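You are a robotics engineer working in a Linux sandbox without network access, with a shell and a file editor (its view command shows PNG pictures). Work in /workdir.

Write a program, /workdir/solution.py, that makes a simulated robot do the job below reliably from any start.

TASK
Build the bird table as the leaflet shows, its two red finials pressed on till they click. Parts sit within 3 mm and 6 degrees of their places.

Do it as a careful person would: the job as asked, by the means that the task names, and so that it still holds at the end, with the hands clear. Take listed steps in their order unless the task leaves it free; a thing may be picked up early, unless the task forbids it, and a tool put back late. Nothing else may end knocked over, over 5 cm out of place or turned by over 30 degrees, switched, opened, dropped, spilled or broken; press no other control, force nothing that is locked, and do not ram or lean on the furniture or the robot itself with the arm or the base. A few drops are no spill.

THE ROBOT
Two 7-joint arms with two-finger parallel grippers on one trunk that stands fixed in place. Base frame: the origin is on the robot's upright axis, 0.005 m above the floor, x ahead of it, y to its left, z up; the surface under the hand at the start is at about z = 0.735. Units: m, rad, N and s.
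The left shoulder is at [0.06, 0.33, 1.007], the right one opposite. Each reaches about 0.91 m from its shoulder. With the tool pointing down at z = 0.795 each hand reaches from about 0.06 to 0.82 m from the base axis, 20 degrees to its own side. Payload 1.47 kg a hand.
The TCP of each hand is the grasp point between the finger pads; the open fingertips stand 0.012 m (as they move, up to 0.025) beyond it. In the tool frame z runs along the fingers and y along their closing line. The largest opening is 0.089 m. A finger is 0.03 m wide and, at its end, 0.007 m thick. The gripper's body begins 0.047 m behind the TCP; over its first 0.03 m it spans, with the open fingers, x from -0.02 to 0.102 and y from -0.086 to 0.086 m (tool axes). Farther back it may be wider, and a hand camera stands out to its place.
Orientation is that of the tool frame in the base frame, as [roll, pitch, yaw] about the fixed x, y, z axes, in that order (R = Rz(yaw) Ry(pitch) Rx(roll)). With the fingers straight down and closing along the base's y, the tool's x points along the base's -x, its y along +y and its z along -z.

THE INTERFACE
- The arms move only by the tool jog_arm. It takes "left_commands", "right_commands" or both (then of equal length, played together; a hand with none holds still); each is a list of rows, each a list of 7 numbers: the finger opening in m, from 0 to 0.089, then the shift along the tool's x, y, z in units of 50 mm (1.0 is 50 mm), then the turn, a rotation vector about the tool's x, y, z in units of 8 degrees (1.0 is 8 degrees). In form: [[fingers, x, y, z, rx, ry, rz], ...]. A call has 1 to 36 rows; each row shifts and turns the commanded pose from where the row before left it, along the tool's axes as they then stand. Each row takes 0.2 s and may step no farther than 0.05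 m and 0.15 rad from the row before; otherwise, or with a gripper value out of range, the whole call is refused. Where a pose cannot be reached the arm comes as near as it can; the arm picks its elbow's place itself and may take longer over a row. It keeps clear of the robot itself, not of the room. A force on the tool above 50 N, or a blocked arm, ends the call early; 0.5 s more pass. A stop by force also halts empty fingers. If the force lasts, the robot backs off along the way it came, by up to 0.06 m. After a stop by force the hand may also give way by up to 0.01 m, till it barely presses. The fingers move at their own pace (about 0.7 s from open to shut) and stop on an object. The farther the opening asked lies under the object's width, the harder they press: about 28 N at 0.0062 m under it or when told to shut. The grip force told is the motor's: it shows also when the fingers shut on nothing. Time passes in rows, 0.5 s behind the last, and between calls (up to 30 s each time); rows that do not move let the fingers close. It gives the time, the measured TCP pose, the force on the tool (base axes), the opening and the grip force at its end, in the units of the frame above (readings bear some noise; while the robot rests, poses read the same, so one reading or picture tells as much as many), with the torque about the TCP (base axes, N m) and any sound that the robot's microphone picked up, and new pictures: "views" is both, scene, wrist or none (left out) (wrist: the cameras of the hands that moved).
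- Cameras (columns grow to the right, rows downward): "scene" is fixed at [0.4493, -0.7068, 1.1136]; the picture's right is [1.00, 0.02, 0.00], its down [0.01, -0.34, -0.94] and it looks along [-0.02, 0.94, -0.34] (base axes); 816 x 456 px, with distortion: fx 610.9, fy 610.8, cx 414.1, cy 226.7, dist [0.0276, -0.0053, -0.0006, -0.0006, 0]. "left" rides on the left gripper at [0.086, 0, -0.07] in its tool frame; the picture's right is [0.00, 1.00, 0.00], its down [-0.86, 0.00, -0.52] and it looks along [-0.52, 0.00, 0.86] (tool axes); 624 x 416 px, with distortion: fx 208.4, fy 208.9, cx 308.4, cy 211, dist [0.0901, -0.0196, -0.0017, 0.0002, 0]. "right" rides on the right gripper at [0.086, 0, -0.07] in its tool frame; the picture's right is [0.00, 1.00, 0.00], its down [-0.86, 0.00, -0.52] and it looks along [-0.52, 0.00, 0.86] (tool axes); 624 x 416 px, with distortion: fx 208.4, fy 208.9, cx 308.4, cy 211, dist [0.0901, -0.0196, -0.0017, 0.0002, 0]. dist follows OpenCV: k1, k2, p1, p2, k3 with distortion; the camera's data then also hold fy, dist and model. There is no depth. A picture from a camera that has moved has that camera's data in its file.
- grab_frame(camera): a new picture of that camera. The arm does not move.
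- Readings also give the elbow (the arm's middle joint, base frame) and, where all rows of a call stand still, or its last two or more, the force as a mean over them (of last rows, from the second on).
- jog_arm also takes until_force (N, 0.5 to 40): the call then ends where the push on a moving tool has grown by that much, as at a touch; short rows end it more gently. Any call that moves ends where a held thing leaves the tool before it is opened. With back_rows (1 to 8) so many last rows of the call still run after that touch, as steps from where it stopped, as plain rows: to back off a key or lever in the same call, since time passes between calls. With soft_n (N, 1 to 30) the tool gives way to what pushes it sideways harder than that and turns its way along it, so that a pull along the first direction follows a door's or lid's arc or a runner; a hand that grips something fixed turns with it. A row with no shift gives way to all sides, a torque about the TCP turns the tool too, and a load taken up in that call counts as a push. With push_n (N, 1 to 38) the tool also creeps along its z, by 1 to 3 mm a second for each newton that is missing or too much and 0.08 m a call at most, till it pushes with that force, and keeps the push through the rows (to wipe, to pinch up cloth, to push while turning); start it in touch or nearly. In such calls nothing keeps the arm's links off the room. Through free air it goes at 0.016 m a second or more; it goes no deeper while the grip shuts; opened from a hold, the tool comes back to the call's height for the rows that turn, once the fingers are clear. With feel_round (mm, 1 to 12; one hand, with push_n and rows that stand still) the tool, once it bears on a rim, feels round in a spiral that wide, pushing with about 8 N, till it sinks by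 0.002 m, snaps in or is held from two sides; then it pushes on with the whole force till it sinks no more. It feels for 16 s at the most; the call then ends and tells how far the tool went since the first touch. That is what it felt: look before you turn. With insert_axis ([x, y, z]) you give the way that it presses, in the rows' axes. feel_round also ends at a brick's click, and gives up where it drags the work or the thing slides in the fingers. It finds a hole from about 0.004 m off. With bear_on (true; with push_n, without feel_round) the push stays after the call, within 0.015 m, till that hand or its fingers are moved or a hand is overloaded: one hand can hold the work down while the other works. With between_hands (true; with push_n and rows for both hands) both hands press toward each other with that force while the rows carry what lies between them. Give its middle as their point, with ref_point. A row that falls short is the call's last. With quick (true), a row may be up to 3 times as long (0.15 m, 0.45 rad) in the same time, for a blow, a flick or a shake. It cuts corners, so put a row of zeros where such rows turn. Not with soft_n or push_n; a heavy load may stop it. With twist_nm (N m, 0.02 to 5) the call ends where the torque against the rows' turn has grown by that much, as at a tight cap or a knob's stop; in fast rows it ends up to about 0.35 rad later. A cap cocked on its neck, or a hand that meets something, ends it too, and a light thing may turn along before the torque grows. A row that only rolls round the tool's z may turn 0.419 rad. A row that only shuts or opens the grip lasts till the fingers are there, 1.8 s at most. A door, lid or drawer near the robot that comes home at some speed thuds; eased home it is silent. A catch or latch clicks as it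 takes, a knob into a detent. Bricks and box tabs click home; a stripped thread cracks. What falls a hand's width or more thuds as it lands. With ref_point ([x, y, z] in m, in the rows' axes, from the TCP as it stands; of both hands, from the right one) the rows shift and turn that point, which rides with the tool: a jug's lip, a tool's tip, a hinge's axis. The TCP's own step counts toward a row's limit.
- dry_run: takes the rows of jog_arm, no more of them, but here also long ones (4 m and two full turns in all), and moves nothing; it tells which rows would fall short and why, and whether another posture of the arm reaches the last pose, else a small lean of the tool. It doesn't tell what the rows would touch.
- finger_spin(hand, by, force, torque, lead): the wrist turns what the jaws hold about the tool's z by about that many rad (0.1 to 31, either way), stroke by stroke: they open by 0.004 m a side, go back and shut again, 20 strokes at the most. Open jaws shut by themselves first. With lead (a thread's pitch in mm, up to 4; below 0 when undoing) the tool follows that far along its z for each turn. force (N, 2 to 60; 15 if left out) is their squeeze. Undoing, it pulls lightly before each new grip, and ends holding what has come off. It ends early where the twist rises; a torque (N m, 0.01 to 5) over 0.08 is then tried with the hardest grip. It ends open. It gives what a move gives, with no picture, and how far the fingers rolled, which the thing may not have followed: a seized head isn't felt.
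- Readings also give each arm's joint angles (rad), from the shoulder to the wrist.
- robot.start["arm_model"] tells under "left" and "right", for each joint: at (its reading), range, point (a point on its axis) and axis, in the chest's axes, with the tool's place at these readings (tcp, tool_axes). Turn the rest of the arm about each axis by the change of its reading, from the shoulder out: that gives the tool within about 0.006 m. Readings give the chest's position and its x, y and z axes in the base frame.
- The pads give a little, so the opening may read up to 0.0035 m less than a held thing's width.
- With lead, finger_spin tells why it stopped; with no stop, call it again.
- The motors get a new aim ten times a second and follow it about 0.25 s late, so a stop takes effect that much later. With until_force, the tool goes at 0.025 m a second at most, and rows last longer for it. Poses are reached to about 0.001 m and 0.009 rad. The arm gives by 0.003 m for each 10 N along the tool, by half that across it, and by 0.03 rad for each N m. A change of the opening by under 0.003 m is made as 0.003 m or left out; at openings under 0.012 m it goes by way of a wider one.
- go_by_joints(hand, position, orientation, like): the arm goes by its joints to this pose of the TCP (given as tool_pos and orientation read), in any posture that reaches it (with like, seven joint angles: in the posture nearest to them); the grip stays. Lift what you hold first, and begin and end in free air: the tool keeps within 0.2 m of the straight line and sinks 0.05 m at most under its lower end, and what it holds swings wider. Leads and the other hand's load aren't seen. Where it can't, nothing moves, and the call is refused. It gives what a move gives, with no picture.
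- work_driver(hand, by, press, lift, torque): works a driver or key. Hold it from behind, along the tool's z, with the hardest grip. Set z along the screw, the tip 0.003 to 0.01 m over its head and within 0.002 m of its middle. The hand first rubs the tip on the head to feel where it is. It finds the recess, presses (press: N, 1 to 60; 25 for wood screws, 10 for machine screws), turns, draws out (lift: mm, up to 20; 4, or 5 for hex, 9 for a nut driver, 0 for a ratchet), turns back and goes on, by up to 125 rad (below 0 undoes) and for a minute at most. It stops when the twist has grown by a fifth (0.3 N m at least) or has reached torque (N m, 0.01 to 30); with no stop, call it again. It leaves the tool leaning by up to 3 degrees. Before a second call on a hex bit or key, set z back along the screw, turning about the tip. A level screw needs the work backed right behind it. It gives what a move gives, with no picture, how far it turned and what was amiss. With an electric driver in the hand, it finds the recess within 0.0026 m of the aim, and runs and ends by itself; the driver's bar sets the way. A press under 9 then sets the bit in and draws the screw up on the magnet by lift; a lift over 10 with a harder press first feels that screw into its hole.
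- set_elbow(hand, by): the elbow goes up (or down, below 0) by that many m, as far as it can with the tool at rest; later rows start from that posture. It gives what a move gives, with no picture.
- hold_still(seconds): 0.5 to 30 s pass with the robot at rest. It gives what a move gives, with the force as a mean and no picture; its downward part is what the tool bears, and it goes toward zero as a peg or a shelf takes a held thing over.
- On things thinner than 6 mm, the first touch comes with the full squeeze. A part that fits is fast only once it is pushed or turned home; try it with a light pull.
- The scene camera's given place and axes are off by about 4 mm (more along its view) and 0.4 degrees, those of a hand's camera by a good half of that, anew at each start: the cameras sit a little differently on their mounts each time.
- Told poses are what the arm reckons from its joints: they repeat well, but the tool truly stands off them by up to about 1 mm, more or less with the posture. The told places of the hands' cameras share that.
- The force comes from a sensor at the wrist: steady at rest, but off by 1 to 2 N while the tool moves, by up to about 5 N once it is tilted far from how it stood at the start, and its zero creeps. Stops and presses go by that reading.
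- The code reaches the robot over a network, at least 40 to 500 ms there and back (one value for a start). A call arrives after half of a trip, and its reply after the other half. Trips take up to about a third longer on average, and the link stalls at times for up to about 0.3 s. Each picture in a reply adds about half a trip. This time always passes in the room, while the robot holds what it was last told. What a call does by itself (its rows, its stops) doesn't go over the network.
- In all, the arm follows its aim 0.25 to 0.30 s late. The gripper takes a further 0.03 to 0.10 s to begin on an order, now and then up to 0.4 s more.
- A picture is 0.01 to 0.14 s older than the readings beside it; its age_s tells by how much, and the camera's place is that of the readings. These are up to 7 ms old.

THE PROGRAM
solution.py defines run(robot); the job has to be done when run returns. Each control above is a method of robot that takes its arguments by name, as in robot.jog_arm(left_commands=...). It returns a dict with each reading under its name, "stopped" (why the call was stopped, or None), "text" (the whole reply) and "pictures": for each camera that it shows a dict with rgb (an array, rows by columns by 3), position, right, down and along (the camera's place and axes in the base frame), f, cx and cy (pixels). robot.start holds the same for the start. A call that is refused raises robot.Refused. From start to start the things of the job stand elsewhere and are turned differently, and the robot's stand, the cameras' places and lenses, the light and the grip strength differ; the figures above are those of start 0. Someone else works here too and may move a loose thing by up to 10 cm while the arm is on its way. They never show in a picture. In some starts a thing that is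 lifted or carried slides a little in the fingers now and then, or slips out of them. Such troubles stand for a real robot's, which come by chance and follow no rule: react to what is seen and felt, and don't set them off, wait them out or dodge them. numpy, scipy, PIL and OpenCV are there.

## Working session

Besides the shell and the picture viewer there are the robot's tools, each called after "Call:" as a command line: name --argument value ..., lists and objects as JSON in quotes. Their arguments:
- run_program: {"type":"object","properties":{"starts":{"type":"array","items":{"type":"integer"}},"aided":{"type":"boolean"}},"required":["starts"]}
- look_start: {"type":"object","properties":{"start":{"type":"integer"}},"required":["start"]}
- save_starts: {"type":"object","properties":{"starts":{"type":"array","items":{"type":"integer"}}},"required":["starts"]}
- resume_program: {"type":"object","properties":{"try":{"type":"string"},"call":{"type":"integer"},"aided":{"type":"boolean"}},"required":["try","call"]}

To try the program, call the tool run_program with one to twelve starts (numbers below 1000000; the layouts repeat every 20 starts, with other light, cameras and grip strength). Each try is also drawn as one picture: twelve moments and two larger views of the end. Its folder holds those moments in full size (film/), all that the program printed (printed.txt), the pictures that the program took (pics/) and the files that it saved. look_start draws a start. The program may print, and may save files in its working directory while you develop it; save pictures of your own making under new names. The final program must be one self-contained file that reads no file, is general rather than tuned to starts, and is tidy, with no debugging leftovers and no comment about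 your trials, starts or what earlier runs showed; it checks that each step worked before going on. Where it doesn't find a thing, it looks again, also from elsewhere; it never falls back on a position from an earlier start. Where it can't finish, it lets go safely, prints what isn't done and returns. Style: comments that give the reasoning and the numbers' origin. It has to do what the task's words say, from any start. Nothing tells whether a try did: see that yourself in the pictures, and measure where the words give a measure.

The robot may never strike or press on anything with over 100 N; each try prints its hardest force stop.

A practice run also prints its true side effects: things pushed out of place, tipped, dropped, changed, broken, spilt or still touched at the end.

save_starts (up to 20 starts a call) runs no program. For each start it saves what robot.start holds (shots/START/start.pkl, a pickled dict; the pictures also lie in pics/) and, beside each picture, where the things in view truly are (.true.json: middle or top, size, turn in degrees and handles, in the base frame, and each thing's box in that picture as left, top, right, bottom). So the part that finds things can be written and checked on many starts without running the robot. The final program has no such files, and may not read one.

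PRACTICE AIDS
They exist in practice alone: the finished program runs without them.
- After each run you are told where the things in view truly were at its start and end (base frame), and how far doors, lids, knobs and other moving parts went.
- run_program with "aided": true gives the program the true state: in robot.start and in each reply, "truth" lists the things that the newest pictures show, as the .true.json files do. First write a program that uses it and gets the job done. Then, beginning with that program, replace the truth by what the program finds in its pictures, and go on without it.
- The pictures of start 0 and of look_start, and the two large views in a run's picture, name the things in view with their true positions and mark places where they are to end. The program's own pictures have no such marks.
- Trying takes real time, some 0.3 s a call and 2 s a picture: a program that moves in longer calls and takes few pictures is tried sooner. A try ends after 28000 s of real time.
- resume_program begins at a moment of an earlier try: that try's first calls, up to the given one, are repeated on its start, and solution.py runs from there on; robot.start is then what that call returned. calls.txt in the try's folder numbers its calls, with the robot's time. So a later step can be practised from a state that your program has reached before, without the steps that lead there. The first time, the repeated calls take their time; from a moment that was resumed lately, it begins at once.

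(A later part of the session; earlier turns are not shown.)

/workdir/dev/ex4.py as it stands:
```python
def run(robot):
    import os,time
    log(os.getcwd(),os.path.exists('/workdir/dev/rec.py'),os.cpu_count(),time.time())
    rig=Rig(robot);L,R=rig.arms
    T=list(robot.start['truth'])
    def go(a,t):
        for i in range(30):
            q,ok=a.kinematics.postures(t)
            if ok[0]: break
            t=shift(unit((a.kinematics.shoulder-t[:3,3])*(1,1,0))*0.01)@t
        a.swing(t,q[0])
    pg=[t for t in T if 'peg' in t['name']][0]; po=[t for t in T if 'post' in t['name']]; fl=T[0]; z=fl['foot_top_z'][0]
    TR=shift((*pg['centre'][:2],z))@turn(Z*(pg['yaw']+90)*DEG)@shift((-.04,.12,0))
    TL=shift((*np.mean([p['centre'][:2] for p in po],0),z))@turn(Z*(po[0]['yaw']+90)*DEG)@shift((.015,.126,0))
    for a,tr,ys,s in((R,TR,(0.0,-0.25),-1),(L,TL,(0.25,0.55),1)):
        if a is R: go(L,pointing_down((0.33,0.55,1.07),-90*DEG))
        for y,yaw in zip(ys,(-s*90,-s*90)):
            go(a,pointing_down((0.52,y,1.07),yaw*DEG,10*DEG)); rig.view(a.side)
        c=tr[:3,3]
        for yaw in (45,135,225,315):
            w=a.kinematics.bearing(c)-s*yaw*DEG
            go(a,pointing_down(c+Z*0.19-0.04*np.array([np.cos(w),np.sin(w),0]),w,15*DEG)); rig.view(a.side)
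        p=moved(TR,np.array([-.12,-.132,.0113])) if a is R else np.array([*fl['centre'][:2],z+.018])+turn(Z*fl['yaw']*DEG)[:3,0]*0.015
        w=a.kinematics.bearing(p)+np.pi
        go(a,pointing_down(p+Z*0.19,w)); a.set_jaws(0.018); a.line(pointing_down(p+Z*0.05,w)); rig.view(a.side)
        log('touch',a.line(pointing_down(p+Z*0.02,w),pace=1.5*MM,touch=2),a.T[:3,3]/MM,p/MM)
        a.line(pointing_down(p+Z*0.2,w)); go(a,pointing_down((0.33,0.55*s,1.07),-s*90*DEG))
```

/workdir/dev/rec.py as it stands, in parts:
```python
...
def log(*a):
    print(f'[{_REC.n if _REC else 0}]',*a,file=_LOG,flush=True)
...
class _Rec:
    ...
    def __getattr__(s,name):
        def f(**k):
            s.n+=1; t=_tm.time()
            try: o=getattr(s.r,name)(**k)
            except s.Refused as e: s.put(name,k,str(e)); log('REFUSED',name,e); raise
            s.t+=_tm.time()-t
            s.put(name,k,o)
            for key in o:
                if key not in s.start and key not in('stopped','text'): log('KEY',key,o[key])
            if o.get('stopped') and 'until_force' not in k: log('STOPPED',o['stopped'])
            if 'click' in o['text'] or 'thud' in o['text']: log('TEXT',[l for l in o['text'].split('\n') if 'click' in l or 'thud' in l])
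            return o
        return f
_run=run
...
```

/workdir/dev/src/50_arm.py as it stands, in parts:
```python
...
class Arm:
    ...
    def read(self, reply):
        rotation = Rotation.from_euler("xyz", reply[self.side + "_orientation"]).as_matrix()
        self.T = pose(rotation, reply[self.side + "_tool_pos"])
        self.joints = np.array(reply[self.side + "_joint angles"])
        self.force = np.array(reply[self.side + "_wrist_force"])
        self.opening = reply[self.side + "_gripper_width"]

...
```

```bash
cd /workdir && cat dev/src/50_arm.py dev/src/60_bench.py
```

```text
# ----------------------------------------------------------------------------
# The arms
# ----------------------------------------------------------------------------

CLEAR_HEIGHT = 1.07  # 7 cm over the leaflet, the tallest thing on the table


class Setback(Exception):
    """A step did not work out; looking again and starting it anew may help."""


class Kinematics:
    """One arm's geometry, from the robot's own model of it."""

    def __init__(self, start, side):
        model, chest = start["arm_model"][side], np.array(start["chest position"])
        self.zero = np.array(model["at"])
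        self.low, self.high = np.transpose(model["range"])
        self.points, self.axes = model["point"] + chest, unit(np.array(model["axis"]))
        rotation = Rotation.from_euler("xyz", start[side + "_orientation"]).as_matrix()
        self.tool = pose(rotation, model["tcp"] + chest)
        self.shoulder = self.points[0]
        self.sense = np.sign(self.axes[0, 2])  # the arms mirror each other

    def chain(self, joints):
        """Tool poses, joint places and joint axes for rows of joint angles."""
        T = np.tile(np.eye(4), (len(joints), 1, 1))
        points, axes = np.zeros((2, len(joints), 7, 3))
        for i, angle in enumerate((joints - self.zero).T[..., None, None]):
            R = T[:, :3, :3]
            points[:, i], axes[:, i] = R @ self.points[i] + T[:, :3, 3], R @ self.axes[i]
            K = np.cross(np.eye(3), self.axes[i])
            T[:, :3, :3] = R @ (np.eye(3) + np.sin(angle) * K + (1 - np.cos(angle)) * (K @ K))
            T[:, :3, 3] = points[:, i] - T[:, :3, :3] @ self.points[i]
        return T @ self.tool, points, axes

    def bearing(self, position):
        offset = position - self.shoulder
        return np.arctan2(offset[..., 1], offset[..., 0])

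    def rough_postures(self, targets):
        joints = np.tile([0, 0.3, 0, 1.7, 0, 1.14, 0], (len(targets), 1))  # elbow up, tool down
        joints[:, 0] = self.sense * self.bearing(targets[:, :3, 3] - 0.2 * targets[:, :3, 2])
        roll = self.chain(joints)[0].transpose(0, 2, 1)[:, :3, :3] @ targets[:, :3, :3]
        joints[:, 6] = self.sense * np.arctan2(roll[:, 1, 0] - roll[:, 0, 1],
                                               roll[:, 0, 0] + roll[:, 1, 1])
        return joints

    def postures(self, targets, near=None):
        """Joint angles for tool poses (elbow up, or near given ones), and which are in reach."""
        joints = self.rough_postures(targets) if near is None else np.tile(near, (len(targets), 1))
        for round_ in range(24):
            # The spare joint is spent on keeping the three rolling joints near their middles.
            pull = np.array([0, 0, 1, 0, 0.1, 0, 0.01]) * (2e-4 if round_ < 18 else 0)
            joints = np.clip(joints, self.low, self.high)
            tools, points, axes = self.chain(joints)
            twist = Rotation.from_matrix(targets[:, :3, :3] @ tools[:, :3, :3].transpose(0, 2, 1))
            error = np.hstack([targets[:, :3, 3] - tools[:, :3, 3], 0.3 * twist.as_rotvec()])
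            J = np.concatenate([np.cross(axes, tools[:, None, :3, 3] - points), 0.3 * axes], 2)
            step = np.linalg.solve(J @ J.transpose(0, 2, 1) + np.diag(pull + 2e-4),
                                   J @ error[..., None] - (pull * joints)[..., None])[..., 0]
            joints = joints + step / np.maximum(1, np.abs(step).max(1, keepdims=True) / 0.4)
        # The arm is straight at an elbow reading of 0.4.
        return np.clip(joints, self.low, self.high), (norm(error) < 0.5 * MM) & (joints[:, 3] > 0.6)

    def strain(self, targets):
        """A cost for each pose, growing as the arm stretches or a joint nears its stop."""
        joints, good = self.postures(targets)
        room = np.minimum(joints - self.low, self.high - joints).min(1)
        good &= (joints[:, 3] > 0.8) & (room > 0.2) & (np.abs(joints[:, 2]) < 0.7)
        cost = 3 * np.maximum(1.15 - joints[:, 3], 0) + 3 * np.maximum(0.5 - room, 0)
        return np.where(good, cost, np.inf)


class Arm:
    """One arm's readings and its plain moves."""

    def __init__(self, rig, side):
        self.rig, self.side = rig, side
        self.kinematics = Kinematics(rig.robot.start, side)
        self.mount = np.zeros(6)
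        self.read(rig.robot.start)
        self.aim, self.jaws = self.T, WIDE_OPEN  # what the arm was last told
        self.held = None
        # It waits outside its own shoulder, higher than anything on the table.
        self.outward = np.sign(self.kinematics.shoulder[1])
        self.waiting_pose = pointing_down((0.33, 0.55 * self.outward, CLEAR_HEIGHT),
                                          -90 * DEG * self.outward)

    def read(self, reply):
        rotation = Rotation.from_euler("xyz", reply[self.side + "_orientation"]).as_matrix()
        self.T = pose(rotation, reply[self.side + "_tool_pos"])
        self.joints = np.array(reply[self.side + "_joint angles"])
        self.force = np.array(reply[self.side + "_wrist_force"])
        self.opening = reply[self.side + "_gripper_width"]

    def load_at(self, T):
        """The gripper and what it holds, as they would stand with the tool at T."""
        bodies = [Body(gripper_shape(round(self.opening / MM)), T)]
        return bodies + ([Body(self.held.shape, T @ self.held.T)] if self.held else [])

    def jog(self, rows, **options):
        rows = [[float(self.jaws), *map(float, row / spread(50, 8))] for row in rows]
        return self.rig.call("jog_arm", **{self.side + "_commands": rows}, **options)

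    def swing(self, target, joints):
        """Go by the joints, which also brings a drifted elbow back up."""
        reply = self.rig.call(
            "go_by_joints", hand=self.side, position=target[:3, 3].tolist(), like=joints.tolist(),
            orientation=Rotation.from_matrix(target[:3, :3]).as_euler("xyz").tolist())
        self.aim = self.T if reply["stopped"] else target
        if reply["stopped"]:
            raise Setback(f"the {self.side} arm was stopped on its way")

    def line(self, target, pace=25 * MM, touch=None):
        """Go straight, pace m a row. With touch (N), stop at a contact and tell if there was one."""
        start = self.aim
        way = step_between(start, target)
        count = int(min(max(norm(way[:3]) / pace, norm(way[3:]) / 0.1) + 1, 36))
        poses = stations(start, target, count)
        reply = self.jog([step_between(a, b) for a, b in zip(poses, poses[1:])],
                         **({"until_force": touch} if touch else {}))
        touched = bool(reply["stopped"])
        self.aim = target
        if touched:  # the robot then aims at the point of the line that the tool has got to
            gone = step_between(start, self.T)[:3] @ way[:3] / (way[:3] @ way[:3] + 1e-12)
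            self.aim = nudged(start, way * np.clip(gone, 0, 1))
        if np.any(np.abs(step_between(self.aim, self.T)) > spread(4, 1.5)) and not touch:
            self.aim = self.T
            raise Setback(f"the {self.side} arm fell short")
        return touched

    def settle(self, target):
        """The joints stick by up to half a mm, so aim off by whatever the readings show is left."""
        for _ in range(4):
            miss = step_between(self.T, target)
            if np.all(np.abs(miss) < spread(0.2, 0.12)):
                break
            self.line(nudged(self.aim, miss))
            log("   settle", miss / spread(1, 1), step_between(self.T, target) / spread(1, 1))  # dev

    def set_jaws(self, opening):
        self.jaws = float(np.clip(opening, 0, WIDE_OPEN))
        self.jog([np.zeros(6)])


class Rig:
    """The robot: its two arms, its cameras and its microphone."""

    def __init__(self, robot):
        self.robot = robot
        self.arms = [Arm(self, "left"), Arm(self, "right")]
        self.mounts = {"scene": np.zeros(6), **{arm.side: arm.mount for arm in self.arms}}
        self.heard = ""

    def call(self, control, **arguments):
        try:
            reply = getattr(self.robot, control)(**arguments)
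        except self.robot.Refused as refusal:
            raise Setback(f"{control} was refused: {refusal}") from refusal
        for arm in self.arms:
            if arm.side + "_tool_pos" in reply:
                arm.read(reply)
        self.heard += str(reply.get("sound") or "")
        return reply

    def view(self, camera):
        reply = self.call("grab_frame", camera=camera)
        grippers = [arm.load_at(arm.T)[0] for arm in self.arms]
        return View(reply["pictures"][camera], self.mounts[camera],
                    {arm: arm.T for arm in self.arms}, grippers)


# ----------------------------------------------------------------------------
# The bench: what is on it, and moving about over it
# ----------------------------------------------------------------------------

TABLE_TOP = ((0.2, -0.7), (1.1, 0.95))  # all that the hands reach, and the leaflet behind it
CONVINCING = 0.45                       # support: real things get 0.5 to 0.9, chance under 0.4


class Missing(Setback):
    """A part is no longer where it was believed to be."""

    def __init__(self, body):
        super().__init__(f"a {body.shape.name} has moved")
        self.shape, self.near = body.shape, body.centre


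class Bench:
    """Where everything is believed to be. built starts with the floor, which carries the rest."""

    def __init__(self, rig):
        self.rig = rig
        self.fixtures, self.loose, self.built = [], [], []
        self.table = 0.735  # as stated, until it has been measured

    @property
    def bodies(self):
        return self.fixtures + self.loose + self.built

    @property
    def scenery(self):
        return self.bodies + [arm.held for arm in self.rig.arms if arm.held]

    @property
    def levels(self):
        """The table, the trays, and their rails, which are about as high as the floor."""
        return self.table + np.array([0, TRAY_HEIGHT, TRAY_HEIGHT + 6 * MM])

    def clearance(self, body, enough, bodies=None):
        gaps = [body.gap_to(other, enough) for other in (self.bodies if bodies is None else bodies)]
        return min([enough, body.corners[:, 2].min() - self.table] + gaps)

    # -- moving ---------------------------------------------------------------

    def is_clear(self, arm, poses, margin):
        return all(self.clearance(body, margin) >= margin for T in poses for body in arm.load_at(T))

    def drawn_in(self, arm, T, margin, near=None):
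        """T, brought towards the shoulder till it is in reach and clear; None if it never is."""
        inward = unit((arm.kinematics.shoulder - T[:3, 3]) * (1, 1, 0))
        poses = np.array([shift(inward * way) @ T for way in np.arange(0, 0.25, 0.015)])
        joints, good = arm.kinematics.postures(poses, near)
        return next(((T, q) for T, q in zip(poses[good], joints[good])
                     if self.is_clear(arm, [T], margin)), None)

    def travel(self, arm, target):
        """Go up, across and down to target, no higher than needed: a part may slip and fall."""
        if target is not arm.waiting_pose:
            for other in self.rig.arms:
                if other is not arm:
                    self.park(other)
        for rise in (0, 0.025, 0.05, 0.08, 0.12, 0.16, 0.21, 0.27):
            height = min(arm.aim[2, 3], target[2, 3]) + rise
            ends = [self.drawn_in(arm, shift(Z * max(height - T[2, 3], 0)) @ T, 18 * MM, near)
                    for T, near in ((arm.aim, arm.joints), (target, None))]
            if not all(ends):
                continue
            (up, first), (over, last) = ends
            if (self.is_clear(arm, arm.kinematics.chain(np.linspace(first, last, 30))[0], 18 * MM)
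                    and self.is_clear(arm, stations(arm.aim, up, 6)[1:], 3 * MM)
                    and self.is_clear(arm, stations(target, over, 6)[1:], 3 * MM)):
                if not np.allclose(up, arm.aim):
                    arm.line(up)
                arm.swing(over, last)
                if not np.allclose(over, target):
                    arm.line(target)
                return
        raise Setback(f"the {arm.side} arm has no clear way")

    def park(self, arm):
        if not np.allclose(arm.aim, arm.waiting_pose):
            self.travel(arm, arm.waiting_pose)

    # -- looking --------------------------------------------------------------

    def look_from(self, arm, poses):
        views = []
        for T in poses:
            stand = self.drawn_in(arm, T, 25 * MM)
            if stand:
                self.travel(arm, stand[0])
                if arm.jaws < WIDE_OPEN and not arm.held:
                    arm.set_jaws(WIDE_OPEN)
                views.append(self.rig.view(arm.side))
        return views

    def look_over_table(self):
        views = []
        for arm, spots in zip(self.rig.arms, [(0.25, 0.55), (0.0, -0.25)]):
            views += self.look_from(arm, [
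                pointing_down((0.52, y, CLEAR_HEIGHT), -90 * DEG * arm.outward, 10 * DEG)
                for y in spots])
        return views

    def look_round(self, point):
        """Four close views of a point. Their two slants also tell how the camera is mounted."""
        arm = min(self.rig.arms, key=lambda arm: norm(arm.kinematics.shoulder - point))
        bearing = arm.kinematics.bearing(point)
        return self.look_from(arm, [
            pointing_down(point, bearing - yaw * DEG * arm.outward, pitch * DEG) @ shift(-0.21 * Z)
            for yaw, pitch in [(135, 35), (45, -15), (-45, -15), (-135, 35)]])

    def calibrate(self, views, reach):
        """Fit everything known together with the cameras' mounts."""
        fit(views, [Freedom([body], spread(10, 3)) for body in self.bodies], self.bodies, reach, True)
        self.table = np.mean([body.T[2, 3] for body in self.built[:1] + self.fixtures[:2]])

    def find_large(self, views, shape, levels):
        agreement, body = next(search(views, shape, TABLE_TOP, [pose()], levels, self.bodies, 6), (0, None))
        log("found", round(agreement, 2), body and desc(body))  # dev
        if agreement < 0.3:  # the cameras are not calibrated yet, and parts hide the trays' edges
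            raise Setback(f"the {shape.name} is nowhere to be seen")
        return body

    def find_parts(self, views, shape, count, patch, rests):
        """Add up to count loose parts of this shape, and tell how many are still missing."""
        for agreement, body in itertools.islice(
                search(views, shape, patch, rests, self.levels, self.bodies), count):
            log("found", round(agreement, 2), desc(body))  # dev
            if agreement > CONVINCING:
                self.loose.append(body)
                count -= 1
        return count

    def survey(self):
        """Find the large things from high up, then the parts from close to the trays."""
        self.fixtures, self.loose, self.built = [], [], []
        wide = [self.rig.view(camera) for camera in self.rig.mounts] + self.look_over_table()
        self.built.append(self.find_large(wide, FLOOR, self.table + np.arange(-8, 17, 8) * MM))
        self.calibrate(wide, 4)
        for shape in (BARE_TRAY, BARE_TRAY, LEAFLET):
            self.fixtures.append(self.find_large(wide, shape, [self.table]))
        trays = sorted(self.fixtures[:2], key=lambda tray: tray.centre[1])
        close = [view for tray in trays for view in self.look_round(tray.centre)]
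        self.calibrate(wide + close, 8)

        # Large parts go first, since a small one's outline may be found within theirs.
        patch = patch_round([tray.centre for tray in trays], 0.28)
        for step in sorted(STEPS, key=lambda step: -step[0].shape.radius):
            shape = step[0].shape
            rests = shape.rests[:2 if shape is FINIAL else 1]
            self.find_parts(wide[:1] + close, shape, len(step), patch, rests)
        self.calibrate(wide + close, 3)
        self.fixtures[:2] = [
            max((Body(shape, tray.T @ twin) for shape in TRAYS for twin in BARE_TRAY.twins),
                key=lambda body: support(close, body, self.loose)[0]) for tray in trays]
        for tray in trays: log([round(float(support(close, Body(shape, tray.T @ twin), self.loose)[0]), 2) for shape in TRAYS for twin in BARE_TRAY.twins])  # dev
        log("table", self.table, {k: m / spread(1, 1) for k, m in self.rig.mounts.items()})  # dev

    def recover(self, shape, near):
        """Find a part that is not where it was: first round that place, then all over the table."""
        views = self.look_round(np.r_[near[:2], self.table]) + [self.rig.view("scene")]
        if self.find_parts(views, shape, 1, patch_round(near, 0.2), shape.rests):
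            views += self.look_over_table()
            for body in self.fixtures[:2] + self.built[:1]:
                views += self.look_round(body.centre)
            if self.find_parts(views, shape, 1, TABLE_TOP, shape.rests):
                raise Setback(f"a {shape.name} is nowhere to be seen")

    # -- keeping up to date ---------------------------------------------------

    def confirm(self, view, part):
        """Check that a part and its neighbours are still there, and refine their places."""
        for body in sorted(self.loose, key=lambda body: body is not part):
            if body.gap_to(part, 0.1) == 0.1 or support([view], body, self.bodies)[1] < 0.4:
                continue
            fit([view], [Freedom([body], spread((2, 2, 0.2), (0.2, 0.2, 2)))], self.bodies, 4)
            agreement = support([view], body, self.bodies)[0]
            if body is part or agreement < 0.5: log("  confirm", round(agreement, 2), desc(body))  # dev
            if body is part or agreement < CONVINCING:
                # A long part that was slid along itself still fits fairly, so look for better.
                others = [other for other in self.bodies if other is not body]
                rest, level = turn_onto(body.T[2, :3], Z), body.corners[:, 2].min()
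                rival = next(search([view], body.shape, patch_round(body.centre, 0.12), [rest],
                                    [level], others), (0, body))
                shifted = (rival[0] > max(agreement + 0.05, CONVINCING)
                           and body.shape.apart(body.T, rival[1].T) > 3 * MM)
                if shifted or agreement < (0.4 if body is part else 0.2):
                    log("  rival", round(rival[0], 2), desc(rival[1]))  # dev
                    self.loose.remove(body)
                    raise Missing(body)

    def follow_floor(self, view):
        """Refine the place of all that is built; the floor slides a little under the work."""
        freedom = Freedom(self.built, spread((3, 3, 0.1), (0.03, 0.03, 2)))
        fit([view], [freedom], self.scenery, 6)
        log("  floor", freedom.step / spread(1, 1), np.array(support([view], self.built[0], self.scenery)))  # dev

    def locate(self, place, view):
        """Where a part has to go, going by the very parts that take it."""
        self.follow_floor(view)
        goal = Body(place.shape, self.built[0].T @ place.T)
        mates = [body for body in self.built
                 if body.shape is place.mate and body.gap_to(goal, 2 * MM) < 2 * MM]
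        copies = [Body(mate.shape, mate.T) for mate in mates]
        freedom = Freedom(copies, spread((1, 1, 0.2), (0.1, 0.1, 0.5)), shift(goal.centre))
        fit([view], [freedom], copies + [body for body in self.scenery if body not in mates], 3)
        log("  mates", len(mates), freedom.step / spread(1, 1))  # dev
        return copies[0].T @ inverse(mates[0].T) @ goal.T
```

```bash
cd /workdir && cat dev/src/70_plan.py dev/src/80_build.py; cat dev/off.py dev/t9.py
```

```text
# ----------------------------------------------------------------------------
# Choosing a hand and a grip
# ----------------------------------------------------------------------------

# Where a hold's point may lie on the 30 mm pad: so far off its middle, and from its tip.
# The spots near the corners let a slanted hand take a low part.
PAD_SPOTS = np.array([(0, 12), (0, 8), (0, 5.5), (0, 3.5), (7, 8), (-7, 8),
                      (9.5, 5.5), (-9.5, 5.5), (11.5, 3.5), (-11.5, 3.5)])
MOST_LEAN = 62 * DEG  # beyond it the wrist would be on the table
RELAY_COST = 3.0

# One carry: the tool is at start @ grip when it takes the part, at goal @ grip when it lets go.
Carry = collections.namedtuple("Carry", "cost arm part grip width opening start goal")


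@functools.lru_cache(maxsize=None)
def grips_of(shape):
    """Tool poses in the part's frame for each hold, slant and pad spot; their widths and costs."""
    grips = []
    for (point, axis, width, cost), slant in itertools.product(HOLDS[shape], range(0, 360, 15)):
        frame = shift(np.multiply(point, MM)) @ turn_onto(Y, axis) @ turn(Y * slant * DEG)
        grips += [(frame @ shift((aside * MM, 0, deep * MM - fingertip(width * MM))),
                   width * MM, cost + 5 / deep + abs(aside) / 50) for aside, deep in PAD_SPOTS]
    return [np.array(column) for column in zip(*grips)]


class Stance:
    """What each grip would cost one arm, for a part at one pose or any that looks the same."""

    def __init__(self, bench, arm, part, T):
        self.bench, self.arm, self.part = bench, arm, part
        self.obstacles = [body for body in bench.bodies if body is not part] + [Body(part.shape, T)]
        self.grips, self.widths, self.own_costs = grips_of(part.shape)
        self.poses = T @ np.array(part.shape.twins)
        self.openings = {}
        tools = self.poses @ self.grips[:, None]
        lean = np.arccos(np.clip(-tools[..., 2, 2], -1, 1))
        usable = lean < MOST_LEAN
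        for width in set(self.widths):  # no bit of the hand may be as low as the part's underside
            corners, these = gripper_shape(round(width / MM)).corners, self.widths == width
            lowest = (tools[these, :, 2, :3] @ corners.T).min(-1) + tools[these, :, 2, 3]
            usable[these] &= lowest > self.obstacles[-1].corners[:, 2].min() + 1.2 * MM
        # The pad spots lie so close together that the first one tells the reach for all.
        asked = usable.reshape(-1, len(PAD_SPOTS), len(self.poses)).any(1)
        strain = np.full(asked.shape, np.inf)
        if asked.any():
            strain[asked] = arm.kinematics.strain(shift(Z * 0.015) @ tools[::len(PAD_SPOTS)][asked])
        self.costs = np.where(usable, (lean / (30 * DEG)) ** 2, np.inf)
        self.costs += np.repeat(strain, len(PAD_SPOTS), 0)

    def confirm(self, grip):
        """Add the cost of crowding to a grip's best pose. It is slow, so it is done on demand."""
        key = grip, self.costs[grip].argmin()
        if key in self.openings:
            return True
        tool = self.poses[key[1]] @ self.grips[grip]
        for slack, extra in ((10, 0), (4, 1.5)):  # mm wider than the part
            opening = round(self.widths[grip] / MM + slack)
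            self.openings[key] = opening * MM
            rooms = (self.bench.clearance(Body(gripper_shape(opening), tool @ shift(-Z * back)),
                                          4 * MM, self.obstacles) for back in (0, 0.02, 0.04))
            room = next(rooms)
            if room > 1.2 * MM and min(rooms) > 1.2 * MM:
                self.costs[key] += extra + (4 - room / MM) / 4
                return False
        self.costs[key] = np.inf
        return False


def best_carry(start, goal):
    """The cheapest grip that suits two stances, or None."""
    while True:
        costs = start.costs.min(1) + goal.costs.min(1) + start.own_costs
        grip = costs.argmin()
        if costs[grip] == np.inf:
            return None
        if start.confirm(grip) and goal.confirm(grip):
            first, last = start.costs[grip].argmin(), goal.costs[grip].argmin()
            opening = min(start.openings[grip, first], goal.openings[grip, last])
            return Carry(costs[grip], start.arm, start.part, start.grips[grip], start.widths[grip],
                         opening, start.poses[first], goal.poses[last])


def cheapest(carries):
    return min(filter(None, carries), key=lambda carry: carry.cost, default=None)


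def free_spots(bench, part, rest):
    """Poses in which a part could be put down, those that both arms reach best first."""
    shape = part.shape
    others = [body for body in bench.bodies if body is not part]
    # The table's own edges are not known, but it does extend between the things on it.
    walls = ConvexHull(np.vstack([body.corners[:, :2] for body in bench.fixtures])).equations
    grid = np.mgrid[0.36:0.75:0.03, -0.3:0.4:0.03].reshape(2, -1).T
    reach = np.max([norm(grid - arm.kinematics.shoulder[:2]) for arm in bench.rig.arms], 0)
    lying = rest @ shift(-shape.centre)
    lying[2, 3] -= moved(lying, shape.skin)[:, 2].min()
    yaws = np.arange(0, max(shape.yaw_period(rest[2, :3]) - 0.1, 0.1), 30 * DEG)
    for spot, yaw in itertools.product(grid[np.argsort(reach)], yaws):
        body = Body(shape, shift(np.r_[spot, bench.table]) @ turn(Z * yaw) @ lying)
        feet = np.c_[body.corners[:, :2], np.full(len(shape.corners), bench.table + 5 * MM)]
        if any(tray.distance(feet).max() < -4 * MM for tray in bench.fixtures[:2]):
            body.T[2, 3] += TRAY_HEIGHT
        # Raised a little, it must be as far from all else as from what it would stand on.
        if (feet[:, :2] @ walls[:, :2].T + walls[:, 2]).max() < -0.02 and all(
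                bench.clearance(Body(shape, shift(Z * rise) @ body.T), rise, others) > rise - 2 * MM
                for rise in (4 * MM, 20 * MM)):
            yield body.T


def plan(bench, place):
    """The next carry towards filling a place, and whether it ends there.

    If no hand can both take the part and set it in, or if it lies too awkwardly, it is first
    put down where, and turned how, the second carry becomes easy.
    """
    arms, goal = bench.rig.arms, bench.built[0].T @ place.T
    parts = [body for body in bench.loose if body.shape is place.shape]
    starts = {(part, arm): Stance(bench, arm, part, part.T) for part in parts for arm in arms}
    goals = {(part, arm): Stance(bench, arm, part, goal) for part in parts for arm in arms}
    direct = cheapest(best_carry(starts[key], goals[key]) for key in starts)
    if direct and direct.cost < RELAY_COST + 2:
        return direct, True
    easiest = cheapest(best_carry(stance, stance) for stance in starts.values())
    if not easiest:
        raise Setback(f"no hand can get at a {place.shape.name}")
    part, options = easiest.part, [direct]
    for rest in part.shape.rests:
        if rest[2, 2] < 1 and not part.shape.same_way_up(part.T[2, :3], rest[2, :3]):
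            continue
        for T in itertools.islice(free_spots(bench, part, rest), 36):
            stops = {arm: Stance(bench, arm, part, T) for arm in arms}
            first = cheapest(best_carry(starts[part, arm], stops[arm]) for arm in arms)
            second = first and cheapest(best_carry(stops[arm], goals[part, arm]) for arm in arms)
            if second:
                options.append(first._replace(cost=(first.cost + second.cost) / 1.5 + RELAY_COST))
                if len(options) % 12 == 0:
                    break
    best = cheapest(options)
    if not best:
        raise Setback(f"no way was found to bring a {place.shape.name} to its place")
    return best, best is direct


# ----------------------------------------------------------------------------
# Building
# ----------------------------------------------------------------------------

HOVER = 0.055     # the fingers wait so far back, which clears even a post's tenon
GENTLE = 3.0      # N; above the sensor's error in motion, and too little to turn a part in the grip
SEATED = 1.8 * MM
# Sideways tries, in mm along the part's x and y, for when it lands on a rim.
RETRIES = [(0, 0), (0, 0), (0, 0.4), (0, -0.4), (0.6, 0), (-0.6, 0), (0.5, 0.8), (-0.5, -0.8)]


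class Builder:
    def __init__(self, robot):
        self.rig = Rig(robot)
        self.bench = Bench(self.rig)

    # -- taking and letting go --------------------------------------------------

    def take(self, carry):
        arm, part, bench = carry.arm, carry.part, self.bench
        part.T = carry.start
        arm.set_jaws(carry.opening)
        bench.travel(arm, part.T @ carry.grip @ shift(-Z * HOVER))
        bench.confirm(self.rig.view(arm.side), part)
        hover = arm.aim
        try:
            arm.line(part.T @ carry.grip @ shift(-Z * 0.045))
            if arm.line(part.T @ carry.grip, pace=4 * MM, touch=GENTLE):
                log("  touched on the way down", step_between(arm.T, part.T @ carry.grip) / spread(1, 1), arm.force)  # dev
                if norm(step_between(arm.T, part.T @ carry.grip)[:3]) > 2 * MM:
                    raise Setback(f"the fingers met something by the {part.shape.name}")
            bench.confirm(self.rig.view(arm.side), part)
            log("  off", step_between(arm.T, part.T @ carry.grip) / spread(1, 1))  # dev
            arm.set_jaws(carry.width - 8 * MM)
            log("  gripped", (arm.opening - carry.width) / MM, arm.force)  # dev
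            if not self.grips(carry):
                raise Setback(f"the fingers missed the {part.shape.name}")
        except Setback:
            arm.set_jaws(carry.opening)
            arm.line(hover)
            raise
        # Closing has centred the part between the pads and squared it up with them.
        left_over = step_between(arm.T, part.T @ carry.grip) * (1, 0, 1, 0, 1, 0)
        bench.loose.remove(part)
        arm.held = Body(part.shape, nudged(pose(), left_over) @ inverse(carry.grip), arm)
        arm.line(shift(Z * 0.03) @ arm.aim, pace=10 * MM)
        self.look_at_load(carry)

    @staticmethod
    def grips(carry):
        return -3.5 * MM < carry.arm.opening - carry.width < 2 * MM

    def look_at_load(self, carry):
        """Take a picture and find how the part sits in the fingers, as it may have slid."""
        arm, held = carry.arm, carry.arm.held
        view = self.rig.view(arm.side)
        pads = shift(Z * (fingertip(carry.width) - 8 * MM))
        swivel = 0.3 + 0.02 / held.shape.radius
        steady = Freedom([held], spread((0.4, 0.3, 0.4), swivel), pads)
        fit([view], [steady], [], 4)
        agreement = support([view], held, [])[0]
        log("  in hand", round(agreement, 2), steady.step / spread(1, 1), round(arm.opening / MM, 1))  # dev
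        if not self.grips(carry):
            arm.held = None
            raise Missing(Body(held.shape, arm.T @ held.T))
        return view

    def let_go(self, carry):
        """Open, draw back, and return the part where it was left."""
        arm = carry.arm
        part = Body(arm.held.shape, arm.T @ arm.held.T)
        arm.held = None
        self.bench.loose.append(part)
        arm.set_jaws(carry.opening)
        arm.line(arm.aim @ shift(-Z * HOVER), pace=12 * MM)
        return part

    # -- setting down -----------------------------------------------------------

    def put_aside(self, carry, goal):
        arm = carry.arm
        self.bench.travel(arm, shift(Z * 0.025) @ goal @ inverse(arm.held.T))
        self.look_at_load(carry)
        arm.line(shift(Z * 5 * MM) @ goal @ inverse(arm.held.T), pace=5 * MM, touch=GENTLE)
        arm.line(shift(-Z * 8 * MM) @ arm.aim, pace=1.5 * MM, touch=2)
        self.let_go(carry)

    def set_in(self, carry, place, twin):
        """Bring the held part over its place and lower it till it is seated."""
        arm, bench = carry.arm, self.bench

        def tool_for(above, aside=(0, 0)):
            offset = np.r_[np.multiply(aside, MM), place.depth + above]
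            return goal @ shift(offset) @ twin @ inverse(arm.held.T)

        def standing_proud():
            return (inverse(goal) @ arm.T @ arm.held.T @ inverse(twin))[2, 3]

        goal = bench.built[0].T @ place.T
        bench.travel(arm, tool_for(0.025))
        goal = bench.locate(place, self.look_at_load(carry))
        for aside in RETRIES:
            arm.line(tool_for(6 * MM), pace=10 * MM)
            goal = bench.locate(place, self.look_at_load(carry))
            arm.line(tool_for(2 * MM, aside))
            arm.settle(tool_for(2 * MM, aside))
            for force in (GENTLE, 2 * GENTLE):
                way = goal[:3, 2] * (standing_proud() + 4 * MM)
                touched = arm.line(shift(-way) @ arm.aim, pace=1.5 * MM, touch=force)
                log("  push", aside, force, touched, step_between(goal, arm.T @ arm.held.T @ inverse(twin)) / spread(1, 1), arm.force)  # dev
                if standing_proud() < SEATED + (5 * MM if place.shape is FINIAL else 0):
                    return
                if standing_proud() > place.depth - 1 * MM:
                    break
        arm.line(tool_for(0.025), pace=10 * MM)
        raise Setback(f"the {place.shape.name} does not go in")

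    def sits_right(self, arm, place, part):
        view = self.rig.view(arm.side)
        self.bench.follow_floor(view)
        fit([view], [Freedom([part], spread(1.5, 2))], self.bench.bodies, 5)
        goal = self.bench.built[0].T @ place.T
        agreement = support([view], part, self.bench.bodies)[0]
        log("  sits", round(agreement, 2), round(place.shape.apart(part.T, goal) / MM, 1), (moved(inverse(goal), part.centre) - part.shape.centre) / MM)  # dev
        return agreement > 0.35 and place.shape.apart(part.T, goal) < 3 * MM

    def press_home(self, finial):
        """Press on a finial's ball with the shut fingertips till it clicks."""
        bench = self.bench
        centre, radius = FINIAL.knobs[0]
        options = [(pitch, pointing_down(moved(finial.T, centre), yaw * DEG, pitch * DEG)
                    @ shift(-Z * (radius + fingertip(0))))
                   for pitch in range(-30, 31, 10) for yaw in range(0, 360, 20)]
        pitches, tools = map(np.array, zip(*options))
        free = [bench.clearance(Body(gripper_shape(0), shift(Z * 0.02) @ T), 0.015) == 0.015 for T in tools]
        costs = np.array([np.where(free, (pitches / 12) ** 2, np.inf)
                          + arm.kinematics.strain(shift(Z * 0.015) @ tools) for arm in self.rig.arms])
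        hand, best = np.unravel_index(costs.argmin(), costs.shape)
        arm = self.rig.arms[hand]
        arm.set_jaws(0)
        bench.travel(arm, shift(Z * 0.025) @ tools[best])
        arm.line(shift(Z * 4 * MM) @ tools[best])
        self.rig.heard = ""
        for force in (5, 10, 15, 20, 30, 38):
            arm.line(shift(-Z * 0.022) @ tools[best], pace=1.5 * MM, touch=force)
            log("  press", pitches[best], force, (arm.T[2, 3] - tools[best][2, 3]) / MM, arm.force, self.rig.heard)  # dev
            if "click" in self.rig.heard:
                break
        arm.line(shift(Z * 0.04) @ tools[best])
        arm.set_jaws(0.03)
        return arm

    # -- the job ------------------------------------------------------------------

    def fill(self, place):
        bench = self.bench
        while True:
            carry, final = plan(bench, place)
            log("PLAN", place.shape.name, carry.arm.side, final, round(carry.cost, 1), [int(np.degrees(np.arccos(np.clip(-(T @ carry.grip)[2, 2], -1, 1)))) for T in (carry.start, carry.goal)], carry.grip[:3, 3] / MM)  # dev
            self.take(carry)
            if final:
                break
            self.put_aside(carry, carry.goal)
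        try:
            self.set_in(carry, place, inverse(bench.built[0].T @ place.T) @ carry.goal)
        except Setback:
            if carry.arm.held:
                self.put_aside(carry, carry.start)
            raise
        part = self.let_go(carry)
        arm = self.press_home(part) if place.shape is FINIAL else carry.arm
        if not self.sits_right(arm, place, part):
            log("NOT SITTING")  # dev
        bench.loose.remove(part)
        bench.built.append(Body(place.shape, bench.built[0].T @ place.T))

    def build(self):
        bench = self.bench
        bench.survey()
        dump(bench, "bench")  # dev
        for step in STEPS:
            for place in sorted(step, key=lambda place: -(bench.built[0].T @ place.T)[0, 3]):
                for _ in range(2):
                    try:
                        self.fill(place)
                        break
                    except Missing as missing:
                        log("SETBACK", missing)  # dev
                        bench.recover(missing.shape, missing.near)
                    except Setback as setback:
                        log("SETBACK", setback)  # dev
                dump(bench, f"bench{len(bench.built) - 1}")  # dev
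        for arm in self.rig.arms:
            bench.park(arm)


def run(robot):
    Builder(robot).build()
# offline helpers: load sources, replay recordings
import glob,os,pickle,time,sys,json
for _f in sorted(glob.glob('/workdir/dev/src/*.py')): exec(compile(open(_f).read(),_f,'exec'))
from util import save,sheet,label
np.set_printoptions(precision=2,suppress=True,linewidth=200)
def log(*a): print(*a)
def records(d):
    d=glob.glob('/workdir/runs/'+d)[0]; out=[]
    with open(d+'/rec.pkl','rb') as f:
        while True:
            try: out.append(pickle.load(f))
            except EOFError: break
    files={c:sorted(glob.glob(f'{d}/pics/*_{c}.png'),key=lambda p:int(os.path.basename(p).split('_')[0])) for c in('scene','left','right')}
    for n,k,o in out:
        if isinstance(o,dict):
            for c,p in o['pictures'].items(): p['file']=files[c].pop(0) if files[c] else None
    return out
def withrgb(o):
    o=dict(o); o['pictures']={c:{**p,'rgb':cv2.imread(p['file'])[:,:,::-1].copy()} for c,p in o['pictures'].items()}; return o
class Fake:
    class Refused(Exception): pass
    def __init__(s,recs): s.recs=recs; s.start=withrgb(recs[0][2]); s.n=0
def allviews(d):
    R=records(d); rig=Rig(Fake(R)); V=[]
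    for i,(n,k,o) in enumerate(R):
        if not isinstance(o,dict): continue
        for a in rig.arms:
            if a.side+'_tool_pos' in o: a.read(o)
        for c in o['pictures']:
            rig.robot.grab_frame=lambda camera: withrgb(o); v=rig.view(c); v.cam=c; v.n=i; V.append(v)
    return R,rig,V
def draw(v,bodies,k=2,others=None):
    im=cv2.resize(v.rgb,None,fx=k,fy=k,interpolation=cv2.INTER_CUBIC)
    for b in bodies:
        t=Trace(v,b,bodies if others is None else others,3)
        if not len(t): continue
        e,w=t.match(0,1)
        for p,x in zip(t.pixels,w): cv2.circle(im,tuple(np.round(((p+.5)*k-.5)*16).astype(int).tolist()),12,(0,255,0) if x>0.4 else (255,0,255),-1,cv2.LINE_AA,4)
    return im
def desc(b): return f"{b.shape.name} {b.centre/MM} {Rotation.from_matrix(b.T[:3,:3]).as_euler('xyz',degrees=True)}"
def loadscene(d):
    R,rig,V=allviews('00[67]_start'+str(d))
    B,m,sl=pickle.load(open(f'/workdir/tmp/scene{d}.pkl','rb'))
    for k in m: rig.mounts[k][:]=m[k]
    for v,s in zip(V,sl): v.slack[:]=s
    S={s.name:s for s in globals().values() if isinstance(s,Shape)}; S.setdefault('tray',Shape("tray","grey",[Z]).block(329.6,299.6,11.3))
    return R,rig,V,[Body(S[n],T) for n,T in B]
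def loadbench(d,name='bench'):
    R=records(d); rig=Rig(Fake(R)); b=Bench(rig); D=pickle.load(open(glob.glob(f'/workdir/runs/{d}/{name}.pkl')[0],'rb'))
    S={s.name:s for s in list(globals().values())+TRAYS if isinstance(s,Shape)}
    for k in D['mounts']: rig.mounts[k][:]=D['mounts'][k]
    for k in('fixtures','loose','built'): setattr(b,k,[Body(S[n],T) for n,T in D[k]])
    b.table=D['table']; return b
from off import *
for d in sys.argv[1:]:
    b=loadbench(d); print('==',d)
    for step in STEPS:
        for pl in sorted(step,key=lambda p:-(b.built[0].T@p.T)[0,3]):
            for i in range(3):
                t=time.time()
                try: c,fin=plan(b,pl)
                except Setback as e: print('FAIL',e); break
                ln=[int(np.degrees(np.arccos(np.clip(-(T@c.grip)[2,2],-1,1)))) for T in(c.start,c.goal)]
                print(pl.shape.name,c.arm.side[0],'' if fin else 'RELAY',round(c.cost,1),ln,f'{time.time()-t:.1f}s',end=' | ')
                c.part.T=c.goal
                if fin: b.loose.remove(c.part); b.built.append(c.part); break
    print()
```

```bash
cd /workdir && python - <<'E'
import re
p='dev/rec.py'; s=open(p).read()
s=s.replace("""            for key in o:
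                if key not in s.start and key not in('stopped','text'): log('KEY',key,o[key])
""","""            if o.get('heard'): log('HEARD',o['heard'])
""").replace("""            if 'click' in o['text'] or 'thud' in o['text']: log('TEXT',[l for l in o['text'].split('\\n') if 'click' in l or 'thud' in l])
""","")
open(p,'w').write(s)
E
grep -v 'KEY\|found\|settle' runs/009_start41/log.txt | sed -n '/PLAN apple/,/PLAN gable/p' | cut -c1-150 | grep -v 'confirm\|gripped\| off ' | head -150
```

```text
[133] PLAN apple peg right True 0.9 [0, 0] [-0.    0.   30.99]
[144]   in hand 0.74 [-0.32  0.5  -0.13  0.01 -0.63 -0.  ] 15.6
[148]   in hand 0.69 [-0.13 -0.26  0.06 -0.09 -0.07  0.02] 15.6
[148]   floor [ 0.61 -0.55 -0.07  0.   -0.01  0.1 ] [0.82 0.39]
[148]   mates 1 [ 0.05  0.04 -0.01  0.03 -0.03 -0.04]
[150]   in hand 0.56 [ 0.47  0.21  0.64 -0.07  0.34 -0.03] 15.6
[150]   floor [-0.18 -0.03 -0.22  0.   -0.    0.03] [0.79 0.34]
[150]   mates 1 [ 0.11  0.01  0.01  0.04 -0.03 -0.07]
[156]   push (0, 0) 3.0 True [ 0.23 -0.04 -1.21 -0.23 -0.34  0.03] [-0.5 -0.1  0.6]
[159]   floor [ 0.19 -0.17  0.07 -0.   -0.01 -0.02] [0.75 0.39]
[159]   sits 0.68 2.8 [ 1.09 -0.18 -2.55]
[159] PLAN seed dish right True 0.5 [5, 0] [-0.    0.   33.54]
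[162]   rival 0.81 seed dish [ 549.58 -232.73  769.57] [ 4.74  1.23 -5.74]
[162] SETBACK a seed dish has moved
[172] PLAN seed dish right True 0.5 [5, 0] [-0.    0.   33.54]
[175]   rival 0.84 seed dish [ 549.73 -232.81  769.56] [ 4.34  0.98 -7.21]
[175] SETBACK a seed dish has moved
[185] PLAN post left True 0.4 [0, 0] [-0.    0.   93.49]
[196]   in hand 0.72 [-0.03  0.3   0.05 -0.19  0.35  0.01] 19.6
[200]   in hand 0.57 [-0.07 -0.2  -0.11  0.02 -0.05 -0.  ] 19.6
[200]   floor [-0.52  0.82  0.03 -0.01 -0.   -0.1 ] [0.74 0.33]
[200]   mates 1 [ 0.07 -0.01  0.13 -0.02  0.04 -0.08]
[202]   in hand 0.61 [ 0.1   0.42  0.11  0.05 -0.09  0.  ] 19.6
[202]   floor [ 0.09  0.05  0.06 -0.01  0.    0.03] [0.7  0.31]
[202]   mates 1 [ 0.03  0.09  0.08 -0.03  0.04 -0.05]
[208]   push (0, 0) 3.0 True [ 0.05  0.08  0.06  0.08 -0.01 -0.13] [-0.2 -0.2 -0.3]
[211]   floor [-0.16  0.05  0.01 -0.   -0.   -0.08] [0.69 0.29]
[211]   sits 0.57 4.7 [1.46 0.01 1.58]
[211] NOT SITTING
[211] PLAN post left True 0.4 [0, 0] [-0.    0.   93.49]
[222]   in hand 0.72 [-0.23  0.25  0.13  0.21  0.14  0.01] 19.6
[225]   in hand 0.53 [ 0.27 -0.08  0.19  0.07  0.49 -0.  ] 19.6
[225]   floor [ 0.14 -0.53 -0.03 -0.   -0.    0.11] [0.69 0.3 ]
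[225]   mates 1 [ 0.1   0.17  0.01 -0.   -0.01 -0.05]
[227]   in hand 0.68 [-0.2   0.14  0.02 -0.06 -0.27  0.  ] 19.6
[227]   floor [-0.32 -0.02 -0.06 -0.   -0.01 -0.01] [0.66 0.26]
[227]   mates 1 [ 0.04  0.2   0.01 -0.01 -0.01 -0.02]
[233]   push (0, 0) 3.0 True [ 0.22 -0.53 -0.   -0.31 -0.25  0.25] [-0.4 -0.3 -0.1]
[236]   floor [ 0.46 -0.04  0.01 -0.    0.   -0.02] [0.67 0.26]
[236]   sits 0.53 6.0 [ 2.27 -0.04  1.48]
[236] NOT SITTING
[236] PLAN post left True 0.4 [0, 0] [-0.    0.   93.49]
[247]   in hand 0.71 [-0.25  0.02 -0.17  0.56  0.26 -0.  ] 19.6
[251]   in hand 0.51 [-0.06  0.34  0.06 -0.15 -0.13 -0.01] 19.6
[251]   floor [-0.45  0.7   0.22  0.02 -0.01 -0.02] [0.76 0.47]
[251]   mates 1 [-0.07 -0.12  0.04 -0.01  0.01 -0.02]
[253]   in hand 0.58 [ 0.36 -0.29  0.34 -0.1   0.1   0.  ] 19.6
[253]   floor [-0.03 -0.04  0.17  0.01 -0.01 -0.02] [0.74 0.45]
[253]   mates 1 [-0.07 -0.13  0.05 -0.01  0.01 -0.01]
[259]   push (0, 0) 3.0 True [ 0.36 -0.15 12.44 -0.09  0.19  0.08] [-0.2 -0.4 -0.3]
[260]   push (0, 0) 6.0 True [-0.06 -0.39 -0.36 -0.23  0.11  0.08] [-0.2 -0.3 -0.3]
[263]   floor [-0.32  0.   -0.03 -0.01 -0.01 -0.  ] [0.7  0.45]
[263]   sits 0.52 1.7 [-0.1   0.82 -1.28]
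[263] PLAN post left True 0.8 [0, 0] [-0.    0.   93.49]
[274]   in hand 0.74 [-0.13  0.06 -0.22 -0.42  0.22  0.  ] 20.0
[277]   in hand 0.6 [-0.16  0.47  0.46  0.14 -0.21 -0.  ] 20.0
[277]   floor [ 0.3  -0.43 -0.04 -0.    0.01  0.01] [0.52 0.25]
[277]   mates 1 [ 0.03  0.28 -0.11  0.    0.03 -0.03]
[279]   in hand 0.61 [-0.05 -0.22 -0.07  0.09  0.14  0.01] 20.0
[279]   floor [ 0.12 -0.07 -0.04 -0.    0.    0.03] [0.47 0.22]
[279]   mates 1 [ 0.07  0.34 -0.16 -0.02  0.05 -0.08]
[285]   push (0, 0) 3.0 True [-0.48 -0.31 -0.12  0.06  0.13  0.01] [-0.6 -0.1 -0.3]
[288]   floor [ 0.06  0.32 -0.03 -0.    0.   -0.06] [0.43 0.21]
[288]   sits 0.53 0.9 [ 0.47 -0.31 -0.54]
[288] PLAN wall plate left True 0.9 [0, 0] [-0.   0.  30.5]
[299]   in hand 0.84 [ 0.11  0.31 -0.08 -0.03  0.21 -0.12] 18.0
[302]   in hand 0.78 [ 0.11 -0.11  0.31 -0.06  0.15  0.03] 18.0
[302]   floor [ 0.05 -0.04 -0.07  0.02 -0.   -0.13] [0.58 0.22]
[302]   mates 2 [0. 0. 0. 0. 0. 0.]
[304]   in hand 0.73 [-0.12  0.08 -0.01 -0.07 -0.11  0.04] 18.0
[304]   floor [ 0.19 -0.11 -0.07  0.01 -0.01  0.03] [0.59 0.23]
[304]   mates 2 [0. 0. 0. 0. 0. 0.]
[310]   push (0, 0) 3.0 True [ 0.08 -0.24  0.11 -0.18 -0.16  0.4 ] [-0.6 -0.2 -0.3]
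[313]   floor [ 0.03  0.1  -0.11  0.02 -0.01  0.02] [0.53 0.3 ]
[313]   sits 0.83 0.9 [ 0.  -0.2 -0.5]
[313] PLAN wall plate right True 0.9 [1, 0] [-0.   0.  30.5]
[323]   in hand 0.79 [ 0.09  0.1  -0.1  -0.11  0.07 -0.01] 18.0
[327]   in hand 0.77 [-0.21  0.03 -0.16 -0.03 -0.02  0.03] 18.0
[327]   floor [ 0.47 -0.82 -0.08  0.01 -0.01  0.15] [0.48 0.23]
[327]   mates 2 [0. 0. 0. 0. 0. 0.]
[329]   in hand 0.79 [ 0.03  0.23  0.26  0.01  0.   -0.  ] 18.0
[329]   floor [ 0.03  0.18 -0.14 -0.   -0.02  0.02] [0.51 0.22]
[329]   mates 2 [0. 0. 0. 0. 0. 0.]
[335]   push (0, 0) 3.0 True [ 0.24 -0.76  0.27  0.    0.13 -0.29] [ 0.1 -0.1  1.2]
[338]   floor [-0.14  0.18 -0.03 -0.01 -0.03 -0.15] [0.47 0.3 ]
[338]   sits 0.88 0.5 [-0.22 -0.22  0.04]
[338] PLAN gable left True 0.4 [0, 0] [-0.   0.  35.5]
```

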